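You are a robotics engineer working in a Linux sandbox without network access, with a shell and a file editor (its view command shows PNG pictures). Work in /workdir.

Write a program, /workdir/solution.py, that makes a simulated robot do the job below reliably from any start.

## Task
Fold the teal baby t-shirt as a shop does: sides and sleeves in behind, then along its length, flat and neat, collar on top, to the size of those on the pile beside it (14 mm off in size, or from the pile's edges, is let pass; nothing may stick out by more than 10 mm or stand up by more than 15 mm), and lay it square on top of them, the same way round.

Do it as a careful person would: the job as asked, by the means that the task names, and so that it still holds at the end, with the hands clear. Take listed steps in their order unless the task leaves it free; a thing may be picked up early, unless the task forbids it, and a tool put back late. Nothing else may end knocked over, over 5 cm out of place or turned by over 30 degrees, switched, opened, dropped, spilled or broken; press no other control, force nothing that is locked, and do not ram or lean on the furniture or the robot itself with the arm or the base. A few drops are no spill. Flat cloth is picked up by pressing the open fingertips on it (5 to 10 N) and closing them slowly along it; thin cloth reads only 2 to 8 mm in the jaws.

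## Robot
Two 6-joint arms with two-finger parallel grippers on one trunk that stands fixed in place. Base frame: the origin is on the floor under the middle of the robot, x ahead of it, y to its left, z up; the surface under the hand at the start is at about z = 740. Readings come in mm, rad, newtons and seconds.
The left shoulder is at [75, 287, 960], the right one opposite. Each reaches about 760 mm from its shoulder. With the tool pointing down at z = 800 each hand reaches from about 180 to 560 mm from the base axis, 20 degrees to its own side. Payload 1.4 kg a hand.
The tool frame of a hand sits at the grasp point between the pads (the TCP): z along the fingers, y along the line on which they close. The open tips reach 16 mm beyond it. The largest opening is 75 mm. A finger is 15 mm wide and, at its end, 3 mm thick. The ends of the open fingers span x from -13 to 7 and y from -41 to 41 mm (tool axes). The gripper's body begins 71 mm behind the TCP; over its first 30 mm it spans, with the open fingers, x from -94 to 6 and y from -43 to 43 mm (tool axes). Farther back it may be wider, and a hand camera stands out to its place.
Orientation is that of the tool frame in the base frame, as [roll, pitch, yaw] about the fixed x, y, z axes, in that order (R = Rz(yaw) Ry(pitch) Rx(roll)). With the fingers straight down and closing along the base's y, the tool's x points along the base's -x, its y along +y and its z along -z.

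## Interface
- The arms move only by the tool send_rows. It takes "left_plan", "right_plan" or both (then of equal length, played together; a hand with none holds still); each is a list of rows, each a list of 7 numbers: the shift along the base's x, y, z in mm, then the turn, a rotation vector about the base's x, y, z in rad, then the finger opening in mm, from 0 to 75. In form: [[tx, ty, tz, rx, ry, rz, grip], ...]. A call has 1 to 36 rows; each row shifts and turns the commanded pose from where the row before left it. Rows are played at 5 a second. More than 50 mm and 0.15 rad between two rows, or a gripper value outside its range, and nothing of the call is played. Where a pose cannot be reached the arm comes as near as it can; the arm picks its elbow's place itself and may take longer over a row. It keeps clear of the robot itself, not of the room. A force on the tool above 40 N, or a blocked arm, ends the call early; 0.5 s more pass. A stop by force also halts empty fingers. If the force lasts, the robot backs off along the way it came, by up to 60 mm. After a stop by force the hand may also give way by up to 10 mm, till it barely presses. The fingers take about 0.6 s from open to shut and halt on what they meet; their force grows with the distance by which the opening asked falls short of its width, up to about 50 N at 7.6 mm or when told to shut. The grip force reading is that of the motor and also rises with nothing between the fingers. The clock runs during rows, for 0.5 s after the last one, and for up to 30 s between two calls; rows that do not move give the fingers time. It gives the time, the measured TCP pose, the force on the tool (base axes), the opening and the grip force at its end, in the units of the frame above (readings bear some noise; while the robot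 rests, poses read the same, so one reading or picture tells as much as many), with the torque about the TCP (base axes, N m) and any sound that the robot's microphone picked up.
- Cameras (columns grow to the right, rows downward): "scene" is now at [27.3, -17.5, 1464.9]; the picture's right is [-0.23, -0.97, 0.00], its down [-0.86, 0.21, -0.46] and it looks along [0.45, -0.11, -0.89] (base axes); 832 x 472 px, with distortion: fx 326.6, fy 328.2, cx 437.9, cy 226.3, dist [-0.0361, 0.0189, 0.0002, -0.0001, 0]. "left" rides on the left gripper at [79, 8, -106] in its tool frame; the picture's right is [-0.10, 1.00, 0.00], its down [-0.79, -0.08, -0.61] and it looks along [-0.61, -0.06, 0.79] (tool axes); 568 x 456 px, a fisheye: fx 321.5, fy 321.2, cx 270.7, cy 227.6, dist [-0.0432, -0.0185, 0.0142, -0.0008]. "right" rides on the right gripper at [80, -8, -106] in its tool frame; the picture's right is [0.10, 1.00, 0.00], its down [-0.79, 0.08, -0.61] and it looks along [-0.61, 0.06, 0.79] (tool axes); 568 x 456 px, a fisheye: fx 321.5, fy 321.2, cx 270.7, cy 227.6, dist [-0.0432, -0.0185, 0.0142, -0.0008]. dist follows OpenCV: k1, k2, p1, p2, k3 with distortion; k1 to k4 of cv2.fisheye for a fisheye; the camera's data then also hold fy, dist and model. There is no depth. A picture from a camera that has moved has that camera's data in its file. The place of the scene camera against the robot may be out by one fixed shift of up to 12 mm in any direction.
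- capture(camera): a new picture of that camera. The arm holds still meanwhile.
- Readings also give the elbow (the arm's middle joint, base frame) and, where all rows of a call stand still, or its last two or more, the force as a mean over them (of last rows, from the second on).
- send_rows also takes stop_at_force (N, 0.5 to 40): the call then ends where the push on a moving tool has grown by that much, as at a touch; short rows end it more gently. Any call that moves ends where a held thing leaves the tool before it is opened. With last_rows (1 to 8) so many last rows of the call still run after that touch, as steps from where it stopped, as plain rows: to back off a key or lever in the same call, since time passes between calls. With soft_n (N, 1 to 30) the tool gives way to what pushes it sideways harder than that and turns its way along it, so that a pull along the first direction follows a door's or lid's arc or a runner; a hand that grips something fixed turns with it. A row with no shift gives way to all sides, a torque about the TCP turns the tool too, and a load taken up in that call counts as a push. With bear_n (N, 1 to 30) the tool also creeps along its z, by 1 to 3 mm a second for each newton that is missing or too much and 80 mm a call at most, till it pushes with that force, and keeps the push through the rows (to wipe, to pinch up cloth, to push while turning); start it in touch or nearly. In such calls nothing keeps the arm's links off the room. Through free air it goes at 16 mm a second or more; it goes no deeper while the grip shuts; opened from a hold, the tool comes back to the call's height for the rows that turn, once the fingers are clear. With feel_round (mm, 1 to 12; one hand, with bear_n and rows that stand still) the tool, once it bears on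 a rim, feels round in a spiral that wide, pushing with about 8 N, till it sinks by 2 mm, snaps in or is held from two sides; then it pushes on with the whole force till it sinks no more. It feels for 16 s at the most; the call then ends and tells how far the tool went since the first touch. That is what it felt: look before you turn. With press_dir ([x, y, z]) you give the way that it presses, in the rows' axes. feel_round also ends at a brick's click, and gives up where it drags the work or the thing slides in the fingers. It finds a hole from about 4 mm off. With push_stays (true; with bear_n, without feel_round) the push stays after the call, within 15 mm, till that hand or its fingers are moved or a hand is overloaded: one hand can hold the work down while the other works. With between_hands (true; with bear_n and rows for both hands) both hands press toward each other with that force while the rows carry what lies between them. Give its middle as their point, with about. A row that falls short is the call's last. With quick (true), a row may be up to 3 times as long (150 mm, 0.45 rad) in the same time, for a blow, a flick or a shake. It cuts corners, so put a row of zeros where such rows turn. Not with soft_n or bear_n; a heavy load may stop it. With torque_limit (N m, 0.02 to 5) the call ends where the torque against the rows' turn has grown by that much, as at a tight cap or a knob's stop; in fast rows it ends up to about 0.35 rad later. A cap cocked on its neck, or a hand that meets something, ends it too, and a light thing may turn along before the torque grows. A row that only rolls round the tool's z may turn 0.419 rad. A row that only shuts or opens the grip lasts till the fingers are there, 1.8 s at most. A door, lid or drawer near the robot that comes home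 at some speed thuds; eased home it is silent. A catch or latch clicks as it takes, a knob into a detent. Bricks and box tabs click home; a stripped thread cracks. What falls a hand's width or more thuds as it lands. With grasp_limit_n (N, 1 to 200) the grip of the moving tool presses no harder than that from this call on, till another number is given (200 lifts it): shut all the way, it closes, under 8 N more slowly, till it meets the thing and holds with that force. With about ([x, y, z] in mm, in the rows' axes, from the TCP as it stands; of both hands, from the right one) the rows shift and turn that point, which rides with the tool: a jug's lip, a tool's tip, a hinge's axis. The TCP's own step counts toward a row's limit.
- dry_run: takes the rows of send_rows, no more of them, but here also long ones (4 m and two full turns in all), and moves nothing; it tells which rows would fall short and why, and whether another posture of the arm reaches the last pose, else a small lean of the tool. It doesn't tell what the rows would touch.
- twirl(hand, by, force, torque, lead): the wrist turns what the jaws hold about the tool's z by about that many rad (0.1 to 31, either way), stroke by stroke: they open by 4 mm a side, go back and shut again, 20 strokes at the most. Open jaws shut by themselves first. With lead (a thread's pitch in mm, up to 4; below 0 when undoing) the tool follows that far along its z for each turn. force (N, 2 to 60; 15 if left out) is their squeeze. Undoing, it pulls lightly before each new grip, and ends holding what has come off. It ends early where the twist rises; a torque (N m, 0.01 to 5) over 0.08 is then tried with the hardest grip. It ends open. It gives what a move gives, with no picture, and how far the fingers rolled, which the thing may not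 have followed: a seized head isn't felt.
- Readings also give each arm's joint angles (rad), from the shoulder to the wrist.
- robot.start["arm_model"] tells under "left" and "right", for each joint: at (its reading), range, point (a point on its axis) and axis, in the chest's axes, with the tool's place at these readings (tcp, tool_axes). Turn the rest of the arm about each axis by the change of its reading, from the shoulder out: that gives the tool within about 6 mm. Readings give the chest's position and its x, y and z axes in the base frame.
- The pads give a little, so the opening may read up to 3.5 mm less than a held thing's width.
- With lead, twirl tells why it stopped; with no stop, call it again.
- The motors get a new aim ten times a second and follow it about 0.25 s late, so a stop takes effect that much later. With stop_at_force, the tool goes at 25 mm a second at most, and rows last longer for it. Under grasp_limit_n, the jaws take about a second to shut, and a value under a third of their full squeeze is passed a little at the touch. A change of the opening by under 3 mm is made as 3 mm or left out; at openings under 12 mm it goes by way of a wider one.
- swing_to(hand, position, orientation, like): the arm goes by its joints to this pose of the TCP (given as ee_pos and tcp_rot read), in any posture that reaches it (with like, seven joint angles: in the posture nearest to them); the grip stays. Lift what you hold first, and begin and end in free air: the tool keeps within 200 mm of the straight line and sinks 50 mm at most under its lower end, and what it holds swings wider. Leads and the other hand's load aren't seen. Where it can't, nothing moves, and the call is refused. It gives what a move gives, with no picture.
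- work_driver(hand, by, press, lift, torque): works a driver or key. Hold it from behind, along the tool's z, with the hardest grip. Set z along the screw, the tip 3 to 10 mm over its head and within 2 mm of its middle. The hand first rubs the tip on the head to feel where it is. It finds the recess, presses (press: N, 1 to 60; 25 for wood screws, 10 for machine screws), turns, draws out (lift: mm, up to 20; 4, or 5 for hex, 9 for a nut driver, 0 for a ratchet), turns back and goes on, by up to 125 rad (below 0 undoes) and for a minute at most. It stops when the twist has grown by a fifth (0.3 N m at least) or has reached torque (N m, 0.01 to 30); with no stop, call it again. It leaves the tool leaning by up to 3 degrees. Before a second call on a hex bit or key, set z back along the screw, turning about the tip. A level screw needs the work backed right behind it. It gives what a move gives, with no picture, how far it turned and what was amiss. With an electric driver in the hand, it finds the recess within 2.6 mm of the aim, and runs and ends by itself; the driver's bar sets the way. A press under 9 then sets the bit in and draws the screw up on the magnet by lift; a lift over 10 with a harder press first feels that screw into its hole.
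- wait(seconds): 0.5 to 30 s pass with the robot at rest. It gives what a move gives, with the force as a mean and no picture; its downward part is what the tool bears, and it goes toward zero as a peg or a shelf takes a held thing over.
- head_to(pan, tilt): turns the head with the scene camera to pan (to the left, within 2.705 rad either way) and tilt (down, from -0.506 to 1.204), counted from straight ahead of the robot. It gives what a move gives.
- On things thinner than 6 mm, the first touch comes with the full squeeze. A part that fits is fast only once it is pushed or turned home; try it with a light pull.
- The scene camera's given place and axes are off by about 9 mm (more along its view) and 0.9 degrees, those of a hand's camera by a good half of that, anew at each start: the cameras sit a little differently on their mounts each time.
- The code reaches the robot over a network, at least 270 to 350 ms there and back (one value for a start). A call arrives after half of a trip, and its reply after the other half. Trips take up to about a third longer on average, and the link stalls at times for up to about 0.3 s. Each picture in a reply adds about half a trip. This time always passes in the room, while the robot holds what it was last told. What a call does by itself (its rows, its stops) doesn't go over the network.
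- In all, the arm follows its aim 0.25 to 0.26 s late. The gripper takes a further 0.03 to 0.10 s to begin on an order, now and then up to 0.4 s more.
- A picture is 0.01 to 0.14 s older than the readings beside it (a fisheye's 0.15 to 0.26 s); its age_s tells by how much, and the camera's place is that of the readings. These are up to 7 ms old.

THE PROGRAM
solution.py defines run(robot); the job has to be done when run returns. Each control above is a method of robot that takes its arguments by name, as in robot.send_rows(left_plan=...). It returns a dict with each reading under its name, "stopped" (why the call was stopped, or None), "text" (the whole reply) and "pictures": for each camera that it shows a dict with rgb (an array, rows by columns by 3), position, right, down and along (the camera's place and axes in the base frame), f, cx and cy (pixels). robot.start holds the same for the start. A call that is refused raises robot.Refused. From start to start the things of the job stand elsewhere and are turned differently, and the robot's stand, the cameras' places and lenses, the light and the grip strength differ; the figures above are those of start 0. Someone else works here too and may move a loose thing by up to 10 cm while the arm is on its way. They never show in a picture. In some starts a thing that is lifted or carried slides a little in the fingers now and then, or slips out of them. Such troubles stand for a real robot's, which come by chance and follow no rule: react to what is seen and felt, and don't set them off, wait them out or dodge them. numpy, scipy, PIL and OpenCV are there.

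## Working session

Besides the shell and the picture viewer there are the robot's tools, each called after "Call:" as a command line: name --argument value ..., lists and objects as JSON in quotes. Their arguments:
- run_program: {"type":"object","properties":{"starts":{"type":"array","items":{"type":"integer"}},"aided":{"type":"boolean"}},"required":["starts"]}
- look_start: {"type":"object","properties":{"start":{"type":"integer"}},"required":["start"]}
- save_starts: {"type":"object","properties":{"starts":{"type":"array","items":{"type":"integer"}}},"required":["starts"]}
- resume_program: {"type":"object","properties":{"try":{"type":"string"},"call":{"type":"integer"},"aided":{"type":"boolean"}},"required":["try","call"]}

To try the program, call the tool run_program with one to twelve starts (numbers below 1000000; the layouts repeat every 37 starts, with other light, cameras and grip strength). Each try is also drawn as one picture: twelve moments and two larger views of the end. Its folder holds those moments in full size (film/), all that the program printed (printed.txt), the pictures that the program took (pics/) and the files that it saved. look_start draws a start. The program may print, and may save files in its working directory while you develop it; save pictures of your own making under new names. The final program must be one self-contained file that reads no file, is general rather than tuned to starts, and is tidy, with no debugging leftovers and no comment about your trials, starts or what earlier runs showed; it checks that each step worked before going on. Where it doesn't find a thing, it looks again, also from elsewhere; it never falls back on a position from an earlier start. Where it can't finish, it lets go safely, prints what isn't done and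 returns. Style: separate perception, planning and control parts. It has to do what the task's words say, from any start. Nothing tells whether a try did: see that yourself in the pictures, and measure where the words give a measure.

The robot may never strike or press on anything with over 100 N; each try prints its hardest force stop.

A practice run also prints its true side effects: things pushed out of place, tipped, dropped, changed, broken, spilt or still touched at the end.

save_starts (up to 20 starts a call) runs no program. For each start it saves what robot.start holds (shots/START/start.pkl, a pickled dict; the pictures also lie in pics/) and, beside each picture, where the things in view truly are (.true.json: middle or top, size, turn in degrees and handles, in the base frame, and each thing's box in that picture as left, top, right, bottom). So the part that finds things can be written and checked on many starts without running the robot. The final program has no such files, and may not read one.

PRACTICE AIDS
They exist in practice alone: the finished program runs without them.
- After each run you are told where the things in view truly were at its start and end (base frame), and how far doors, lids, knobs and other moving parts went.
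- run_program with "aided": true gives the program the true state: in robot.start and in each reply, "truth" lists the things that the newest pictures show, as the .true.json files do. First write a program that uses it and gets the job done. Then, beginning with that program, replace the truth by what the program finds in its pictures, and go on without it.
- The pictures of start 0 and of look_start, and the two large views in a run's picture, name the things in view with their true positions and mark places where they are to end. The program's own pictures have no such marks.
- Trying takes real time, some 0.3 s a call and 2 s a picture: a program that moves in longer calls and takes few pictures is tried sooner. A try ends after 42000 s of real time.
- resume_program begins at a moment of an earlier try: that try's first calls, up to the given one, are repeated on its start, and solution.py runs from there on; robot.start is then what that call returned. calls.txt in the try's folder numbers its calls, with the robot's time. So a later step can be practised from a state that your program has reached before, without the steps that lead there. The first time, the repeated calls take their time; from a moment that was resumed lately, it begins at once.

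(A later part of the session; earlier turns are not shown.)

```bash
cd /workdir/dev; cat a_geom.py b_see.py
```

```text
"""Folds a baby t-shirt as a shop does and lays it on the pile beside it.

The shirt lies face down with its collar away from the robot. Both hands fold in one side, then the other, and then
bring the hem up to the collar. The left hand slides this packet alongside the pile, rolls it over onto the pile so
that the collar is on top, and pats it flat. Lengths are in mm, angles in rad.
"""
import time  # DEV
from collections import namedtuple

import cv2
import numpy as np
from scipy.ndimage import gaussian_filter1d, map_coordinates, minimum_filter1d
from scipy.optimize import least_squares
from scipy.spatial.transform import Rotation

# ---------------------------------------------------------------------------------------------------- geometry

HANDS = ("left", "right")
SIDE = {"left": 1.0, "right": -1.0}
UP = np.array([0.0, 0.0, 1.0])
TABLE_Z = 740.0
PILE_TOP = 40.0
TIP = np.array([2.0, 0.0, 16.0])
DEG = np.pi / 180
FINGERS_DOWN = np.diag([-1.0, 1.0, -1.0])


class Trouble(Exception):
    """The job cannot go on."""


class Again(Trouble):
    """A step did not work, but may be begun anew."""


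def other(hand):
    return "right" if hand == "left" else "left"


def unit(v):
    return np.asarray(v, float) / np.maximum(np.linalg.norm(v, axis=-1, keepdims=True), 1e-9)


def dot(a, b):
    return (a * b).sum(-1, keepdims=True)


def level(xy):
    return np.array([xy[0], xy[1], 0.0])


def heading(angle):
    return np.array([np.cos(angle), np.sin(angle)])


def closing_line(angles):
    return heading(angles[0] + np.pi / 2)


def at_height(xy, height):
    return np.array([xy[0], xy[1], TABLE_Z + height])


def tool_axes(angles):
    """angles: yaw, lean, tilt. Fingers down, leant forward about the closing line, tilted left, then turned."""
    turns = np.asarray(angles, float)[..., [1, 2, 0]] * [-1, 1, 1]
    return Rotation.from_euler("yxz", turns).as_matrix() @ FINGERS_DOWN


def tool_angles(axes):
    return Rotation.from_matrix(axes @ FINGERS_DOWN).as_euler("yxz")[[2, 0, 1]] * [1, -1, 1]


def turn_between(a, b):
    return Rotation.from_matrix(b @ a.T).as_rotvec()


class Frame:
    """A place and heading on the table: u runs toward the collar, v to the left."""

    def __init__(self, origin, angle):
        self.origin, self.angle = np.array(origin[:2], float), float(angle)
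        self.u, self.v = heading(angle), heading(angle + np.pi / 2)

    def world(self, uv):
        uv = np.asarray(uv, float)
        return self.origin + uv[..., :1] * self.u + uv[..., 1:2] * self.v

    def local(self, xy):
        d = np.asarray(xy, float)[..., :2] - self.origin
        return np.stack([d @ self.u, d @ self.v], -1)


class Pose:
    """The point between the fingertips, the tool's angles and the opening."""

    def __init__(self, tip, angles, grip):
        self.tip, self.angles, self.grip = np.array(tip, float), np.array(angles, float), float(grip)
        self.axes = tool_axes(self.angles)

    @property
    def tcp(self):
        return self.tip - self.axes @ TIP

    def moved(self, shift=(0, 0, 0), grip=None):
        return Pose(self.tip + shift, self.angles, self.grip if grip is None else grip)

    def toward(self, goal, share):
        return Pose(*(a + share * (b - a) for a, b in
                      ((self.tip, goal.tip), (self.angles, goal.angles), (self.grip, goal.grip))))


# -------------------------------------------------------------------------------------------------- perception

def mirrored(half):
    half = np.array(half, float)
    return np.vstack([half, half[::-1] * [1, -1]])


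SHIRT = mirrored([(0, 134.5), (203, 134.5), (193, 173), (266, 210), (322, 118), (346, 54), (354, 45), (345, 22)])
STRIP = mirrored([(0, 80), (336, 81.5), (346, 54), (354, 45), (345, 22)])
FOLDED = mirrored([(-86, 0), (-82, 62), (-60, 70), (-15, 78), (55, 81), (72, 74), (78, 52), (86, 44), (79, 25)])
PILE_SIZE = np.array([178.0, 163.0])
TABLE_AREA = (100, -420), (880, 650)
HEAD_POSES = (0.2, 1.05), (0.55, 1.0), (-0.2, 1.0)


class View:
    """A picture and the camera that took it."""

    def __init__(self, picture):
        self.rgb = cv2.GaussianBlur(picture["rgb"].astype(np.float32), (0, 0), 0.6)
        self.place = np.array(picture["position"], float)
        self.axes = np.array([picture[name] for name in ("right", "down", "along")], float)
        self.lens = picture

    def pixels(self, points):
        x, y, z = np.moveaxis((np.asarray(points, float) - self.place) @ self.axes.T, -1, 0)
        k = self.lens["dist"]
        if self.lens["model"] == "fisheye":
            radius = np.maximum(np.hypot(x, y), 1e-9)
            angle = np.arctan2(radius, z)
            scale = angle * np.polyval([k[3], k[2], k[1], k[0], 1], angle ** 2) / radius
            u, v = x * scale, y * scale
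        else:
            a, b = x / np.maximum(z, 1.0), y / np.maximum(z, 1.0)
            square = a * a + b * b
            scale = np.polyval([k[4], k[1], k[0], 1], square)
            u = a * scale + 2 * k[2] * a * b + k[3] * (square + 2 * a * a)
            v = b * scale + 2 * k[3] * a * b + k[2] * (square + 2 * b * b)
        return np.stack([self.lens["cx"] + self.lens["f"] * u, self.lens["cy"] + self.lens["fy"] * v], -1)

    def fingertip_offset(self, pose):
        """A hand camera sits a little off its stated place: the fingertips in its picture tell how far, or None."""
        def seen(points):
            return self.pixels(pose.tcp + np.array(points, float) @ pose.axes.T)

        stencil = np.zeros(self.rgb.shape[:2], np.float32)
        for margin, weight in ((3.0, -1.0), (0.0, 1.0)):
            for side in (1, -1):
                wedge = [(6, -margin, 11 + 2 * margin), (6, 2.5 + margin, 11 + 2 * margin),
                         (6, 10 + margin, -11), (-2, -margin, -8)]
                corners = seen([(x, side * (pose.grip / 2 + y), z) for x, y, z in wedge])
                cv2.fillPoly(stencil, [np.round(corners * 16).astype(np.int32)], weight, shift=4)
        left, top, wide, tall = cv2.boundingRect((stencil != 0).astype(np.uint8))
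        slack = 26
        window = self.rgb[top - slack:top + tall + slack, left - slack:left + wide + slack]
        plain = ~is_teal(window)
        dark = plain & (window[..., 0] < np.percentile(window[..., 0][plain], [10, 90]).mean())
        score = cv2.matchTemplate(dark.astype(np.float32), stencil[top:top + tall, left:left + wide], cv2.TM_CCORR)
        _, best, _, shift = cv2.minMaxLoc(cv2.GaussianBlur(score, (0, 0), 1.0))
        if best < 0.45 * (stencil > 0).sum():
            return None
        return (slack - np.array(shift)) * np.linalg.norm(pose.tip - self.place) / self.lens["f"]


def tealness(rgb):
    return (rgb[..., 1] - rgb[..., 0]) / (rgb[..., 1] + rgb[..., 0] + 8)


def warmth(rgb):
    return (rgb[..., 0] - rgb[..., 2]) / (rgb[..., 0] + rgb[..., 2] + 8)


def is_teal(rgb):
    return (tealness(rgb) > 0.1) & (warmth(rgb) < -0.05)


def is_yellow(rgb):
    green = (2 * rgb[..., 1] - rgb[..., 0] - rgb[..., 2]) / (rgb.sum(-1) + 12)
    return (green > 0.055) & (warmth(rgb) > 0.2)


class Patch:
    """A coloured thing seen from above: the outline of its largest piece, and the points and outward normals of
    all its rim that is its own and not that of an arm in front of it."""

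    def __init__(self, outline, points, normals):
        self.outline, self.points, self.normals = outline, points, normals
        self.centre = centroid(outline)

    def rim(self, keep=slice(None)):
        return self.points[keep], self.normals[keep]

    def box(self, angle):
        """The frame and size of the smallest box around it, headed as near to this angle as may be."""
        middle, _, degrees = cv2.minAreaRect(self.outline.astype(np.float32))
        frame = Frame(middle, angle + (degrees * DEG - angle + np.pi / 4) % (np.pi / 2) - np.pi / 4)
        return frame, np.ptp(frame.local(self.outline), axis=0)

    def crease(self, frame, side):
        """How far one side's edge lies from the shirt's middle, near the hem and near the shoulder (nan if hidden)."""
        u, v = (frame.local(self.points) * [1, SIDE[side]]).T
        on_edge = (SIDE[side] * self.normals @ frame.v > 0.9) & (v > 40)
        stretches = [v[on_edge & (low < u) & (u < high)] for low, high in ((8, 100), (235, 325))]
        return np.array([np.median(found) if len(found) > 10 else np.nan for found in stretches])


def centroid(polygon):
    moments = cv2.moments(polygon.astype(np.float32))
    return np.array([moments["m10"], moments["m01"]]) / moments["m00"]


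class TopView:
    """The level plane at one height, redrawn from a view at a pixel a millimetre."""

    def __init__(self, view, low, high, height):
        self.low = np.round(low)
        x, y = np.meshgrid(np.arange(self.low[0], high[0]), np.arange(self.low[1], high[1]))
        where = view.pixels(np.dstack([x, y, np.full_like(x, TABLE_Z + height)])).astype(np.float32)
        self.rgb = cv2.remap(view.rgb, where, None, cv2.INTER_LINEAR)

    def colour(self, points):
        where = (np.asarray(points) - self.low).astype(np.float32)
        return cv2.remap(self.rgb, where.reshape(1, -1, 2), None, cv2.INTER_LINEAR).reshape(where.shape[:-1] + (3,))

    def patch(self, is_colour):
        mask = cv2.morphologyEx(is_colour(self.rgb).astype(np.uint8), cv2.MORPH_OPEN, np.ones((3, 3), np.uint8))
        contours = cv2.findContours(mask, cv2.RETR_EXTERNAL, cv2.CHAIN_APPROX_NONE)[0]
        pieces = []
        for contour in sorted(contours, key=cv2.contourArea, reverse=True):
            if cv2.contourArea(contour) > (300 if pieces else 1500):
                points = gaussian_filter1d(contour[:, 0] + self.low, 1.5, axis=0, mode="wrap")
                normals = unit(np.roll(points, -4, 0) - np.roll(points, 4, 0))[:, ::-1] * [-1, 1]
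                pieces.append((points + 0.5 * normals, normals))
        if not pieces:
            return None
        points, normals = map(np.vstack, zip(*pieces))
        beyond = self.colour(points + 5.5 * normals)
        wood = ((warmth(beyond) > max(0.55 * np.percentile(warmth(beyond), 80), 0.08))
                & (beyond[:, 0] > 0.5 * np.percentile(beyond[:, 0], 80)))
        own = minimum_filter1d(wood, 7, mode="wrap")
        return Patch(pieces[0][0], points[own], normals[own])


Fit = namedtuple("Fit", "frame share scale")


def match(shape, rim, guess, reach, turn, scale=0.0):
    """The frame in which a polygon best fits a rim, near a guess, and the share of the rim that then fits."""
    if len(rim[0]) < 30:
        return Fit(guess, 0.0, 1.0)
    pad = 80
    low = np.floor(shape.min(0)) - pad
    inside = np.zeros((np.ptp(shape, axis=0) + 2 * pad).astype(int)[::-1], np.uint8)
    cv2.fillPoly(inside, [np.round((shape - low) * 16).astype(np.int32)], 1, shift=4)
    depth = cv2.distanceTransform(1 - inside, cv2.DIST_L2, 5) - cv2.distanceTransform(inside, cv2.DIST_L2, 5)
    depth = cv2.GaussianBlur(depth.astype(float), (0, 0), 1.0)
    every = max(len(rim[0]) // 120, 1)
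    points, normals = rim[0][::every], rim[1][::every]
    probes = guess.local(np.vstack([points + 3 * normals, points - 3 * normals]))
    wanted, pivot = np.repeat([3.0, -3.0], len(points)), probes.mean(0)

    def misfit(x, order):
        x = np.atleast_2d(x)[:, None]
        d = (probes - pivot) * (1 + x[..., 3:4])
        cos, sin = np.cos(x[..., 2]), np.sin(x[..., 2])
        u, v = np.moveaxis(pivot - low + x[..., :2], -1, 0) + np.array([cos * d[..., 0] - sin * d[..., 1],
                                                                        sin * d[..., 0] + cos * d[..., 1]])
        return map_coordinates(depth, [v, u], order=order, mode="nearest") - wanted

    steps = np.arange(-(reach // 5), reach // 5 + 1) * 5.0
    turns = np.arange(-(turn // 0.07), turn // 0.07 + 1) * 0.07
    tries = np.stack(np.meshgrid(steps, steps, turns, [0.0]), -1).reshape(-1, 4)
    doubt = np.array([reach, reach, turn, max(scale, 1e-5)]) / 4
    costs = np.minimum(misfit(tries, 0) ** 2, 64).mean(1) + 0.1 * ((tries / doubt) ** 2).sum(1)
    x = least_squares(lambda x: np.append(misfit(x, 1)[0], x / doubt), tries[np.argmin(costs)],
                      bounds=(-5 * doubt, 5 * doubt), loss="soft_l1", f_scale=2.0, x_scale=doubt, max_nfev=25).x
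    frame = Frame((0, 0), guess.angle - x[2])
    frame.origin = guess.world(pivot) - frame.world(pivot + x[:2])
    return Fit(frame, float((abs(misfit(x, 1)) < 4).mean()), 1 + x[3])


def table_edges(top, middle):
    """The table's far and right edges: where the wood's colour ends, beyond the things that lie on it."""
    wood = np.where(is_teal(top.rgb) | is_yellow(top.rgb), np.nan, warmth(top.rgb))
    column, row = np.round(middle - top.low).astype(int)

    def drop(lines):
        profile = np.ma.median(np.ma.masked_invalid(lines), axis=0).filled(np.nanmedian(lines))
        return int(np.argmin(gaussian_filter1d(profile, 4, order=1)))

    far = column + drop(wood[max(row - 150, 0):row + 300:6, column:])
    right = row - drop(wood[row::-1, max(far - 260, 0):far - 20:6].T)
    return top.low[0] + far, top.low[1] + right


class Eyes:
    """Takes the pictures and keeps what has been learnt about where the cameras really sit."""

    def __init__(self, robot):
        self.robot = robot
        self.shift = np.zeros(3)
        self.offsets = {hand: [] for hand in HANDS}
        robot.head_to(pan=HEAD_POSES[0][0], tilt=HEAD_POSES[0][1])

    def capture(self, camera):
        return View(DBG.snap(self.robot, camera)["pictures"][camera])  # DEV
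        return View(self.robot.capture(camera=camera)["pictures"][camera])

    def find(self, is_colour, height, name):
        """The scene picture and the patch of this colour in it; the head turns elsewhere if it isn't there."""
        for attempt in range(len(HEAD_POSES) + 1):
            if attempt:
                pan, tilt = HEAD_POSES[attempt % len(HEAD_POSES)]
                self.robot.head_to(pan=pan, tilt=tilt)
            view = self.capture("scene")
            view.place += self.shift
            patch = TopView(view, *TABLE_AREA, height).patch(is_colour)
            if patch:
                return view, patch
        raise Trouble(f"the {name} is not to be seen")

    def shirt(self, height):
        return self.find(is_teal, height, "teal shirt")[1]

    def pile(self):
        patch = self.find(is_yellow, PILE_TOP - 8, "pile")[1]
        outline = patch.outline
        normals = unit(np.roll(outline, -4, 0) - np.roll(outline, 4, 0))[:, ::-1] * [-1, 1]
        return match(FOLDED, (outline, normals), Frame(patch.centre, 0), 10, 0.8).frame

    def survey(self):
        """The flat shirt's frame and the table's edges. The shirt's known size gives the scene camera's height."""
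        view, patch = self.find(is_teal, 3, "teal shirt")
        rough = match(SHIRT, patch.rim(), Frame(patch.centre - centroid(SHIRT), 0), 30, 0.6, 0.2)
        rise = (rough.scale - 1) * (view.place[2] - TABLE_Z) * UP
        self.shift += rise
        view.place += rise
        top = TopView(view, *TABLE_AREA, 3)
        patch = top.patch(is_teal)
        fit = place_shape(SHIRT, patch, rough.frame.angle)
        if fit.share < 0.7:
            raise Trouble("the shirt does not lie flat and open")
        return fit.frame, np.array(table_edges(top, patch.centre))

    def hand_view(self, hand, pose):
        view = self.capture(hand)
        offset = view.fingertip_offset(pose)
        if offset is not None:
            self.offsets[hand].append(offset)
        if self.offsets[hand]:
            view.place += np.median(self.offsets[hand], 0) @ view.axes[:2]
        return view


def place_shape(shape, patch, angle):
    """Fits a shape to a patch that is seen whole, wherever it lies."""
    return match(shape, patch.rim(), Frame(patch.centre - Frame((0, 0), angle).world(centroid(shape)), angle), 25, 0.3)


def seen_from_hand(view, tip, height, shape, guess):
    """Fits a shape to the teal rim near the fingertips."""
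    patch = TopView(view, tip[:2] - 140, tip[:2] + 140, height).patch(is_teal)
    if not patch:
        return Fit(guess, 0.0, 1.0)
    return match(shape, patch.rim(np.linalg.norm(patch.points - tip[:2], axis=1) < 115), guess, 45, 0.1, 0.03)
```

```bash
cd /workdir/dev; cat c_kin.py d_plan.py
```

```text
# ---------------------------------------------------------------------------------------- planning: the arms

SHOULDER = {"left": np.array([60.0, 300.0, 960.0]), "right": np.array([60.0, -300.0, 960.0])}
UPPER_ARM, FOREARM = 264.0, 252.3
# Balls that fill the arm: link (upper arm, forearm, wrist, hand), centre in that link's axes, radius.
BALLS = np.array([(0, 80, 0, 0, 38), (0, 140, 0, 0, 38), (0, 200, 0, 0, 38),
                  (1, 0, 0, 0, 57), (1, 20, 0, 45, 55), (1, 70, 0, 42, 48), (1, 120, 0, 28, 42), (1, 165, 0, 18, 40),
                  (1, 210, 0, 10, 36), (2, 0, 0, 0, 42), (2, 70, 0, 0, 34), (2, 70, 0, 45, 34), (2, 70, 0, 85, 34),
                  (3, 93, 0, -122, 20), (3, 40, 0, -120, 12), (3, -45, 0, -141, 34), (3, -11, 25, -71, 28),
                  (3, -11, -25, -71, 28), (3, -73, 32, -79, 26), (3, -73, -32, -79, 26), (3, -8, 0, -33, 24),
                  (3, 3, 0, 5, 10)], float)
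LINK, RADII = BALLS[:, 0].astype(int), BALLS[:, 4]


def posture(hand, tips, axes):
    """For many poses: how far the arm is from its joints' limits, and the centres of balls that fill it."""
    x, y, z = axes[:, :, 0], axes[:, :, 1], axes[:, :, 2]
    tcp = tips - axes @ TIP
    knuckle = tcp - 44 * x - 169.9 * z
    out = unit((knuckle - SHOULDER[hand]) * [1, 1, 0])
    across = np.cross(UP, out)
    link = unit(z - dot(z, across) * across)
    wrist, shoulder = knuckle - 70.4 * link, SHOULDER[hand] + 20 * out

    def slope(v):
        return np.arctan2(v[:, 2:], dot(v, out))

    span = np.linalg.norm(wrist - shoulder, axis=1, keepdims=True)
    rise = slope(wrist - shoulder) + np.arccos(
        np.clip((UPPER_ARM ** 2 + span ** 2 - FOREARM ** 2) / (2 * UPPER_ARM * span), -1, 1))
    elbow = shoulder + UPPER_ARM * (np.cos(rise) * out + np.sin(rise) * UP)
    pitch = slope(wrist - elbow) - slope(link) - 0.24
    unrolled = unit(across - dot(across, z) * z)
    roll = np.arctan2(dot(np.cross(y, unrolled), z), dot(unrolled, y))
    slack = np.hstack([508 - span, span - 110, 200 * (1.52 - abs(pitch)), 200 * (2.02 - abs(roll)),
                       200 * (1.4 - abs(np.arcsin(np.clip(dot(z, across), -1, 1))))]).min(1)
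    along = np.stack([unit(elbow - shoulder), unit(wrist - elbow), link], 1)
    sideways = np.broadcast_to(across[:, None], along.shape)
    frames = np.concatenate([np.stack([along, sideways, np.cross(along, sideways)], -1), axes[:, None]], 1)
    origins = np.stack([shoulder, elbow, wrist, tcp], 1)
    return slack, origins[:, LINK] + (frames[:, LINK] * BALLS[:, None, 1:4]).sum(-1)


def gaps(balls, others, mine=slice(None), theirs=slice(None)):
    a, b = balls[:, mine], others[:, theirs]
    square = dot(a, a) + dot(b, b).swapaxes(1, 2) - 2 * a @ b.swapaxes(1, 2)
    return np.sqrt(np.maximum(square, 0)) - RADII[mine, None] - RADII[theirs]


class Room:
    """What the arms keep clear of: the robot's own shelf, the table, the wall and the cupboard on the right."""

    def __init__(self, far, right):
        self.far, self.right = far, right

    def clearance(self, hand, balls):
        x, y, z = np.moveaxis(balls, -1, 0)
        cupboard = np.hypot(np.maximum(self.far - 355 - x, 0), np.maximum(y - self.right + 62, 0))
        furniture = (np.minimum(cupboard, self.far - x) - RADII).min(1) - 14
        table = (z - TABLE_Z - RADII)[:, :-2].min(1) - 18
        beyond = np.stack([x - 157, abs(y) - 430, abs(z - 830) - 32])
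        shelf = np.linalg.norm(np.maximum(beyond, 0), axis=0) + np.minimum(beyond.max(0), 0)
        foot = np.hypot(np.hypot(x - 60, y - SHOULDER[hand][1]), np.maximum(z - 1000, 0)) - 54
        body = (np.minimum(shelf, foot) - RADII)[:, LINK >= 2].min(1)
        return [furniture, table, body, gaps(balls, balls, LINK == 3, LINK == 0).min((1, 2)) - 5]

    def spare(self, poses):
        """poses: hand -> (tips, angles). The room to spare in mm, a row for each kind of limit."""
        arms = {hand: posture(hand, tips, tool_axes(angles)) for hand, (tips, angles) in poses.items()}
        spare = [row for hand, (slack, balls) in arms.items() for row in [slack] + self.clearance(hand, balls)]
        if len(arms) == 2:
            apart, arm = gaps(arms["left"][1], arms["right"][1]), LINK < 3
            spare += [apart[:, arm].min((1, 2)) - 12, apart[:, :, arm].min((1, 2)) - 12,
                      apart[:, ~arm][:, :, ~arm].min((1, 2)) - 8]
        return np.array(spare)


def blend(way, t):
    """The weights of a way's points at the shares t of its length."""
    length = np.concatenate([[0], np.cumsum(np.linalg.norm(np.diff(way, axis=0), axis=1) + 1e-6)])
    return np.stack([np.interp(t * length[-1], length, column) for column in np.eye(len(way))], -1)


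class Move:
    """A hand's wished way from one pose to another, and how freely the planner may depart from it.
    sweep: how far along its closing line the hand stands from the start before it has pinched."""

    def __init__(self, start, goal, free_start=(0, 0, 0), free_goal=(0, 0, 0), roam=0.0, way=None, sweep=0.0):
        self.start, self.goal, self.roam, self.sweep, self.grip = start, goal, roam, sweep, goal.grip
        self.freedom = np.array([free_start, free_goal, (0.3, 0.25, 0.25)], float)
        self.way = np.array([start.tip, goal.tip] if way is None else way, float)

    def at(self, t, x):
        """Tips and angles at the shares t of the way, for each row of departures x."""
        tips = blend(self.way, t) @ self.way
        t = t[None, :, None]
        bump = 4 * t * (1 - t)
        first, last, middle = (self.freedom[k] * x[:, None, 3 * k:3 * k + 3] for k in range(3))
        angles = (1 - t) * (self.start.angles + first) + t * (self.goal.angles + last) + bump * middle
        shift = self.roam * x[:, None, 9:12]
        shift[..., 2] = np.maximum(shift[..., 2], 0)
        yaw = angles[..., :1]
        return tips + bump * shift + self.sweep * (t < 0) * (np.cos(yaw) * [0, 1, 0] - np.sin(yaw) * [1, 0, 0]), angles


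class Track:
    """A fixed way with the tool's angles at each of its points, and the changes to them that the planner may make."""

    def __init__(self, way, angles, changes, grip):
        self.way, self.angles, self.grip = np.array(way, float), np.array(angles, float), grip
        self.changes = np.array([np.broadcast_to(change, self.angles.shape) for change in changes])

    def at(self, t, x):
        weights = blend(self.way, t)
        angles = self.angles + np.tensordot(x[:, :len(self.changes)], self.changes, 1)
        return np.tile(weights @ self.way, (len(x), 1, 1)), weights @ angles


def minimise(residuals, size):
    """Damped Gauss-Newton from the wish itself and, if that stays tight, from the best of some samples."""
    def descend(x):
        for _ in range(18):
            r = residuals(np.vstack([x, x + 0.02 * np.eye(size)]))
            slope = (r[1:] - r[0]) / 0.02
            steps = np.array([np.linalg.solve(slope @ slope.T + damping * np.eye(size), -slope @ r[0])
                              for damping in (0, 3, 30, 300)])
            tries = x + np.vstack([steps, 0.4 * steps])
            costs = (residuals(tries) ** 2).sum(1)
            if costs.min() > 0.99 * (r[0] ** 2).sum() - 1e-3:
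                return (r[0] ** 2).sum(), x
            x = tries[np.argmin(costs)]
        return costs.min(), x

    best = descend(np.zeros(size))
    chance = np.random.default_rng(0)
    for side, enough in ((1, 12), (-1, 16), (0, 20), (-1, 30), (1, 40), (-1, 50)):
        if best[0] > enough:
            samples = 0.6 * side * best[1] + chance.normal(size=(100, size))
            seeds = samples[np.argsort((residuals(samples) ** 2).sum(1))[:2]]
            best = min([best] + [descend(x) for x in seeds], key=lambda found: found[0])
    return best[1]


def plan_moves(room, moves, step=45.0, hover=0.0, still=None):
    """Paths for hands that move together, each from its first pose to its last, at most step mm a row.
    There is also room to hover that high over both ends. still: the poses of the hands that stay."""
    checks = np.append(np.linspace(0, 1, 15), [-1e-3, -1e-3, 1])

    def residuals(x):
        poses = {}
        for k, (hand, move) in enumerate(moves.items()):
            tips, angles = move.at(checks, x[:, 12 * k:12 * k + 12])
            if hover:
                tips[:, -2:, 2] += hover
            poses[hand] = tips.reshape(-1, 3), angles.reshape(-1, 3)
        for hand, pose in (still or {}).items():
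            poses.setdefault(hand, tuple(np.tile(v, (len(x) * len(checks), 1)) for v in (pose.tip, pose.angles)))
        spare = room.spare(poses).T.reshape(len(x), -1)
        return np.hstack([x, np.minimum(spare - 8, 0) / 4 + np.minimum(spare - 2, 0) / 2])

    x = minimise(residuals, 12 * len(moves))
    for count in range(2, 100):
        t = np.linspace(0, 1, count + 1)
        t = 0.7 * t + 0.3 * (3 * t ** 2 - 2 * t ** 3)
        ways = [move.at(t, x[None, 12 * k:12 * k + 12]) for k, move in enumerate(moves.values())]
        if all(np.linalg.norm(np.diff(tips[0], axis=0), axis=1).max() <= step
               and np.linalg.norm(np.diff(angles[0], axis=0), axis=1).max() <= 0.135 for tips, angles in ways):
            break
    return {hand: [Pose(*pose, move.grip) for pose in zip(tips[0], angles[0])]
            for (hand, move), (tips, angles) in zip(moves.items(), ways)}


def line(start, goal, step=45.0, least=1):
    turn = np.linalg.norm(goal.angles - start.angles)
    count = max(least, int(np.ceil(max(np.linalg.norm(goal.tip - start.tip) / step, turn / 0.135))))
    return [start.toward(goal, (k + 1) / count) for k in range(count)]


# --------------------------------------------------------------------------------------- planning: the cloth

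PARK = {"left": Pose([265, 420, 965], [30 * DEG, 0, 0], 40), "right": Pose([205, -235, 975], [0, 4 * DEG, 0], 40)}
CREASE = np.array([77.0, 80.0])  # from the shirt's middle to a side fold, near the hem and near the shoulder
CREASE_AT = (50.0, 280.0)
CUFF_HOLD, CORNER_HOLD = np.array([252.0, 184.0]), np.array([26.0, 117.0])
SHOULDER_HOLD, LENGTH_FOLD = 316.0, 170.0  # from the hem
EDGE_HOLD = np.array([12.0, 28.0])  # on the folded shirt: from its middle toward the collar, and in from its side

# gap: of the outer fingertip from the rim; thick: the cloth under the lower one; holds: least reading of a good pinch.
Cloth = namedtuple("Cloth", "gap thick holds rim_height hover force")
SINGLE, DOUBLE = Cloth(9, 1.5, 1.0, 3, 23, 6), Cloth(14, 3, 2.2, 3, 26, 6)
PACKET = Cloth(11, 0, 4.2, 4, 24, 2)


class Grab:
    """A pinch of an edge: the inner fingertip presses on the spot, the outer one sweeps in from beyond the rim."""

    def __init__(self, spot, inward, angles, outline, cloth):
        self.spot, self.cloth = np.array(spot, float), cloth
        self.sense = np.sign(closing_line(angles) @ inward)
        self.yaw, self.lean, self.tilt = angles[0], angles[1], self.sense * angles[2]
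        self.inward = level(self.sense * closing_line(angles))
        self.opening = 20.0
        while self.opening < min(48 / np.cos(self.tilt), 70) and any(
                cv2.pointPolygonTest(outline.astype(np.float32), self.spot + beside * heading(self.yaw) - (
                    self.opening + 1.5) * np.cos(self.tilt) * self.inward[:2], True) > -cloth.gap for beside in (-6, 0, 6)):
            self.opening += 1

    def closing(self):
        return [Pose(at_height(self.spot, self.cloth.thick + grip / 2 * abs(np.sin(self.tilt)))
                     - self.inward * (grip / 2 + 1.5 + 0.1 * (self.opening - grip)) * np.cos(self.tilt),
                     [self.yaw, self.lean, self.sense * self.tilt], grip)
                for grip in np.linspace(self.opening, 0, int(self.opening / 5.2) + 1)]

    def bite_deeper(self):
        self.spot += 3 * self.inward[:2]
        self.opening = min(self.opening + 4, 75)
        self.tilt -= 3 * DEG * (self.cloth is not PACKET)


def reflect(point, a, b):
    along, d = unit(np.subtract(b, a)), np.subtract(point, a)
    return a + 2 * (d @ along) * along - d


def fold_way(here, flat, goal, height, fullness=1.6):
    """The way of a held edge over its fold line, from here on: short of taut, so that the rest is not dragged."""
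    s = np.linspace(-1, 1, 81)[:, None]
    power = np.where(s < 0, 1.4, fullness)
    way = flat + (s + 1) / 2 * (goal - flat) + height * (1 - abs(s) ** power) ** (1 / power) * UP
    return np.vstack([here, way[np.argmin(np.linalg.norm(way - here, axis=1)) + 3:]])


def side_holds(side):
    """Where the hands hold one side of the shirt, and how they are turned there: at the cuff and near the hem."""
    k = SIDE[side]
    return {side: (CUFF_HOLD * [1, k], k * 20 * DEG), other(side): (CORNER_HOLD * [1, k], k * 25 * DEG)}


def side_moves(side, frame, crease, bias, held=None):
    """Both hands take one side over the crease: from where they hold it, or else from where they should."""
    k, moves = SIDE[side], {}
    for hand, (uv, yaw) in side_holds(side).items():
        end = reflect(uv, *np.transpose([CREASE_AT, k * crease]))
        flat = at_height(frame.world(uv), 0) + bias[hand]
        goal = at_height(frame.world(end), 14 + (hand == side) + 3 * (hand == side == "right")) + bias[hand]
        start = held[hand] if held else Pose(flat, [frame.angle + yaw, 0, 0], 0)
        turn = 0.15 if hand == side else 0.35
        moves[hand] = Move(start, Pose(goal, [2 * frame.angle - start.angles[0], 0, k * 18 * DEG], 0),
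                           (0, 0, 0) if held else (turn, 0.35, 0), (turn, 0.4, 0.3), sweep=0 if held else 17 * k,
                           way=fold_way(start.tip, flat, goal, 0.42 * np.linalg.norm(uv - end)))
    return moves


def tightening_moves(side, frame, excess, held):
    """The held side is drawn on by twice what its crease lies too far out. The crease relaxes a little when let go."""
    excess = np.nan_to_num(np.where(np.isnan(excess), excess[::-1], excess)) + 2
    return {hand: Move(held[hand], held[hand].moved(level(-2 * SIDE[side] * pull * frame.v)), free_goal=(0.1, 0.2, 0.15))
            for hand, pull in zip((other(side), side), np.clip(excess, -3, 12))}


def shoulder_angles(hand, frame, tilt=0.0):
    return [frame.angle - SIDE[hand] * 90 * DEG, 30 * DEG, SIDE[hand] * tilt]


def shoulder_stances(frame, holds, bias):
    """How the hands stand to pinch the shoulders."""
    poses = {h: Pose(at_height(frame.world(uv + [20, 0]), 0) + bias[h], shoulder_angles(h, frame), 0)
             for h, uv in holds.items()}
    return {h: Move(p, p.moved(45 * UP), (0.12, 0.15, 0), (0.12, 0.15, 0.15)) for h, p in poses.items()}


def shoulder_lifts(frame, held):
    """The shoulders go up, which draws the hem away from the robot's shelf. Also gives how far it is drawn."""
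    back = np.clip(frame.origin[0] - 215, 0, 40)
    moves = {}
    for hand, pose in held.items():
        top = pose.tip + level(-back * frame.u + 2 * SIDE[hand] * frame.v) + 124 * UP
        moves[hand] = Move(pose, Pose(top, shoulder_angles(hand, frame, 8 * DEG), 0), free_goal=(0.15, 0.2, 0.3),
                           way=[pose.tip, pose.tip + 25 * UP, top])
    return moves, 55 - back


def shoulder_moves(frame, holds, bias, held):
    """The shoulders go over to the hem, low enough for the sleeves to hang straight, and a little farther apart."""
    moves = {}
    for hand, (u, v) in holds.items():
        flat = at_height(frame.world([u, v]), 0) + bias[hand]
        goal = at_height(frame.world([2 * LENGTH_FOLD - u, v + 4 * SIDE[hand]]), 22) + bias[hand]
        moves[hand] = Move(held[hand], Pose(goal, shoulder_angles(hand, frame, 30 * DEG), 0), free_goal=(0.15, 0.2, 0.4),
                           way=fold_way(held[hand].tip, flat, goal, 0.9 * (u - LENGTH_FOLD), 1.4))
    return moves


def pressing_track(start, goal):
    """Both fingertips stay on the cloth, so the hand keeps one lean and turns only as the cloth is to turn."""
    return Track([start.tip, goal.tip], [start.angles, goal.angles], [(0.4, 0, 0), (0, 0.3, 0)], goal.grip)


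def carrying_tracks(packet, holds, pile, bias):
    """Both hands take the folded shirt by its sides and carry it onto the pile; it hangs as a shallow trough."""
    tracks = {}
    shares = np.array([0, 0, 0.15, 0.5, 0.85, 1, 1])
    heights = [2, 35, 85, 95, 90, PILE_TOP + 35, PILE_TOP + 8]
    closer = np.array([0, 3, 5, 5, 5, 3, 0])
    tilts = np.array([45, 50, 55, 55, 55, 58, 62]) * DEG
    for hand, uv in holds.items():
        k = SIDE[hand]
        frames = [Frame(packet.origin + share * (pile.origin - packet.origin),
                        packet.angle + share * (pile.angle - packet.angle)) for share in shares]
        way = [at_height(frame.world(uv - [0, k * c]), z) for frame, c, z in zip(frames, closer, heights)]
        angles = [(frame.angle, 0, -k * tilt) for frame, tilt in zip(frames, tilts)]
        changes = np.array([[(22, 0, 0)] * 7, shares[:, None] * (9, 0, 0), shares[:, None] * (0, 0, 7), [(0, 0, 3)] * 7])
        tracks[hand] = Track(way + bias[hand], angles, changes * DEG, 0)
    return tracks


def release_moves(grab, pose, opening, out):
    """The jaws open without lifting the cloth's edge, then sweep outward over it and rise."""
    across = grab.sense * pose.axes[:, 1]
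    outward = unit(level(across))
    opens = [pose.moved(-across * (grip - 4) / 2 + outward * shift, grip)
             for grip, shift in ((0.55 * opening, 0.18 * opening), (opening, 0.4 * opening))]
    way = [opens[-1].tip + a * outward + b * UP for a, b in ((0, 0), (0.75 * out, 3), (out, 14), (out - 6, 42))]
    return opens, Move(opens[-1], Pose(way[-1], pose.angles * [1, 1, 0.7], opening), free_goal=(0.1, 0.3, 0.5), way=way)
```

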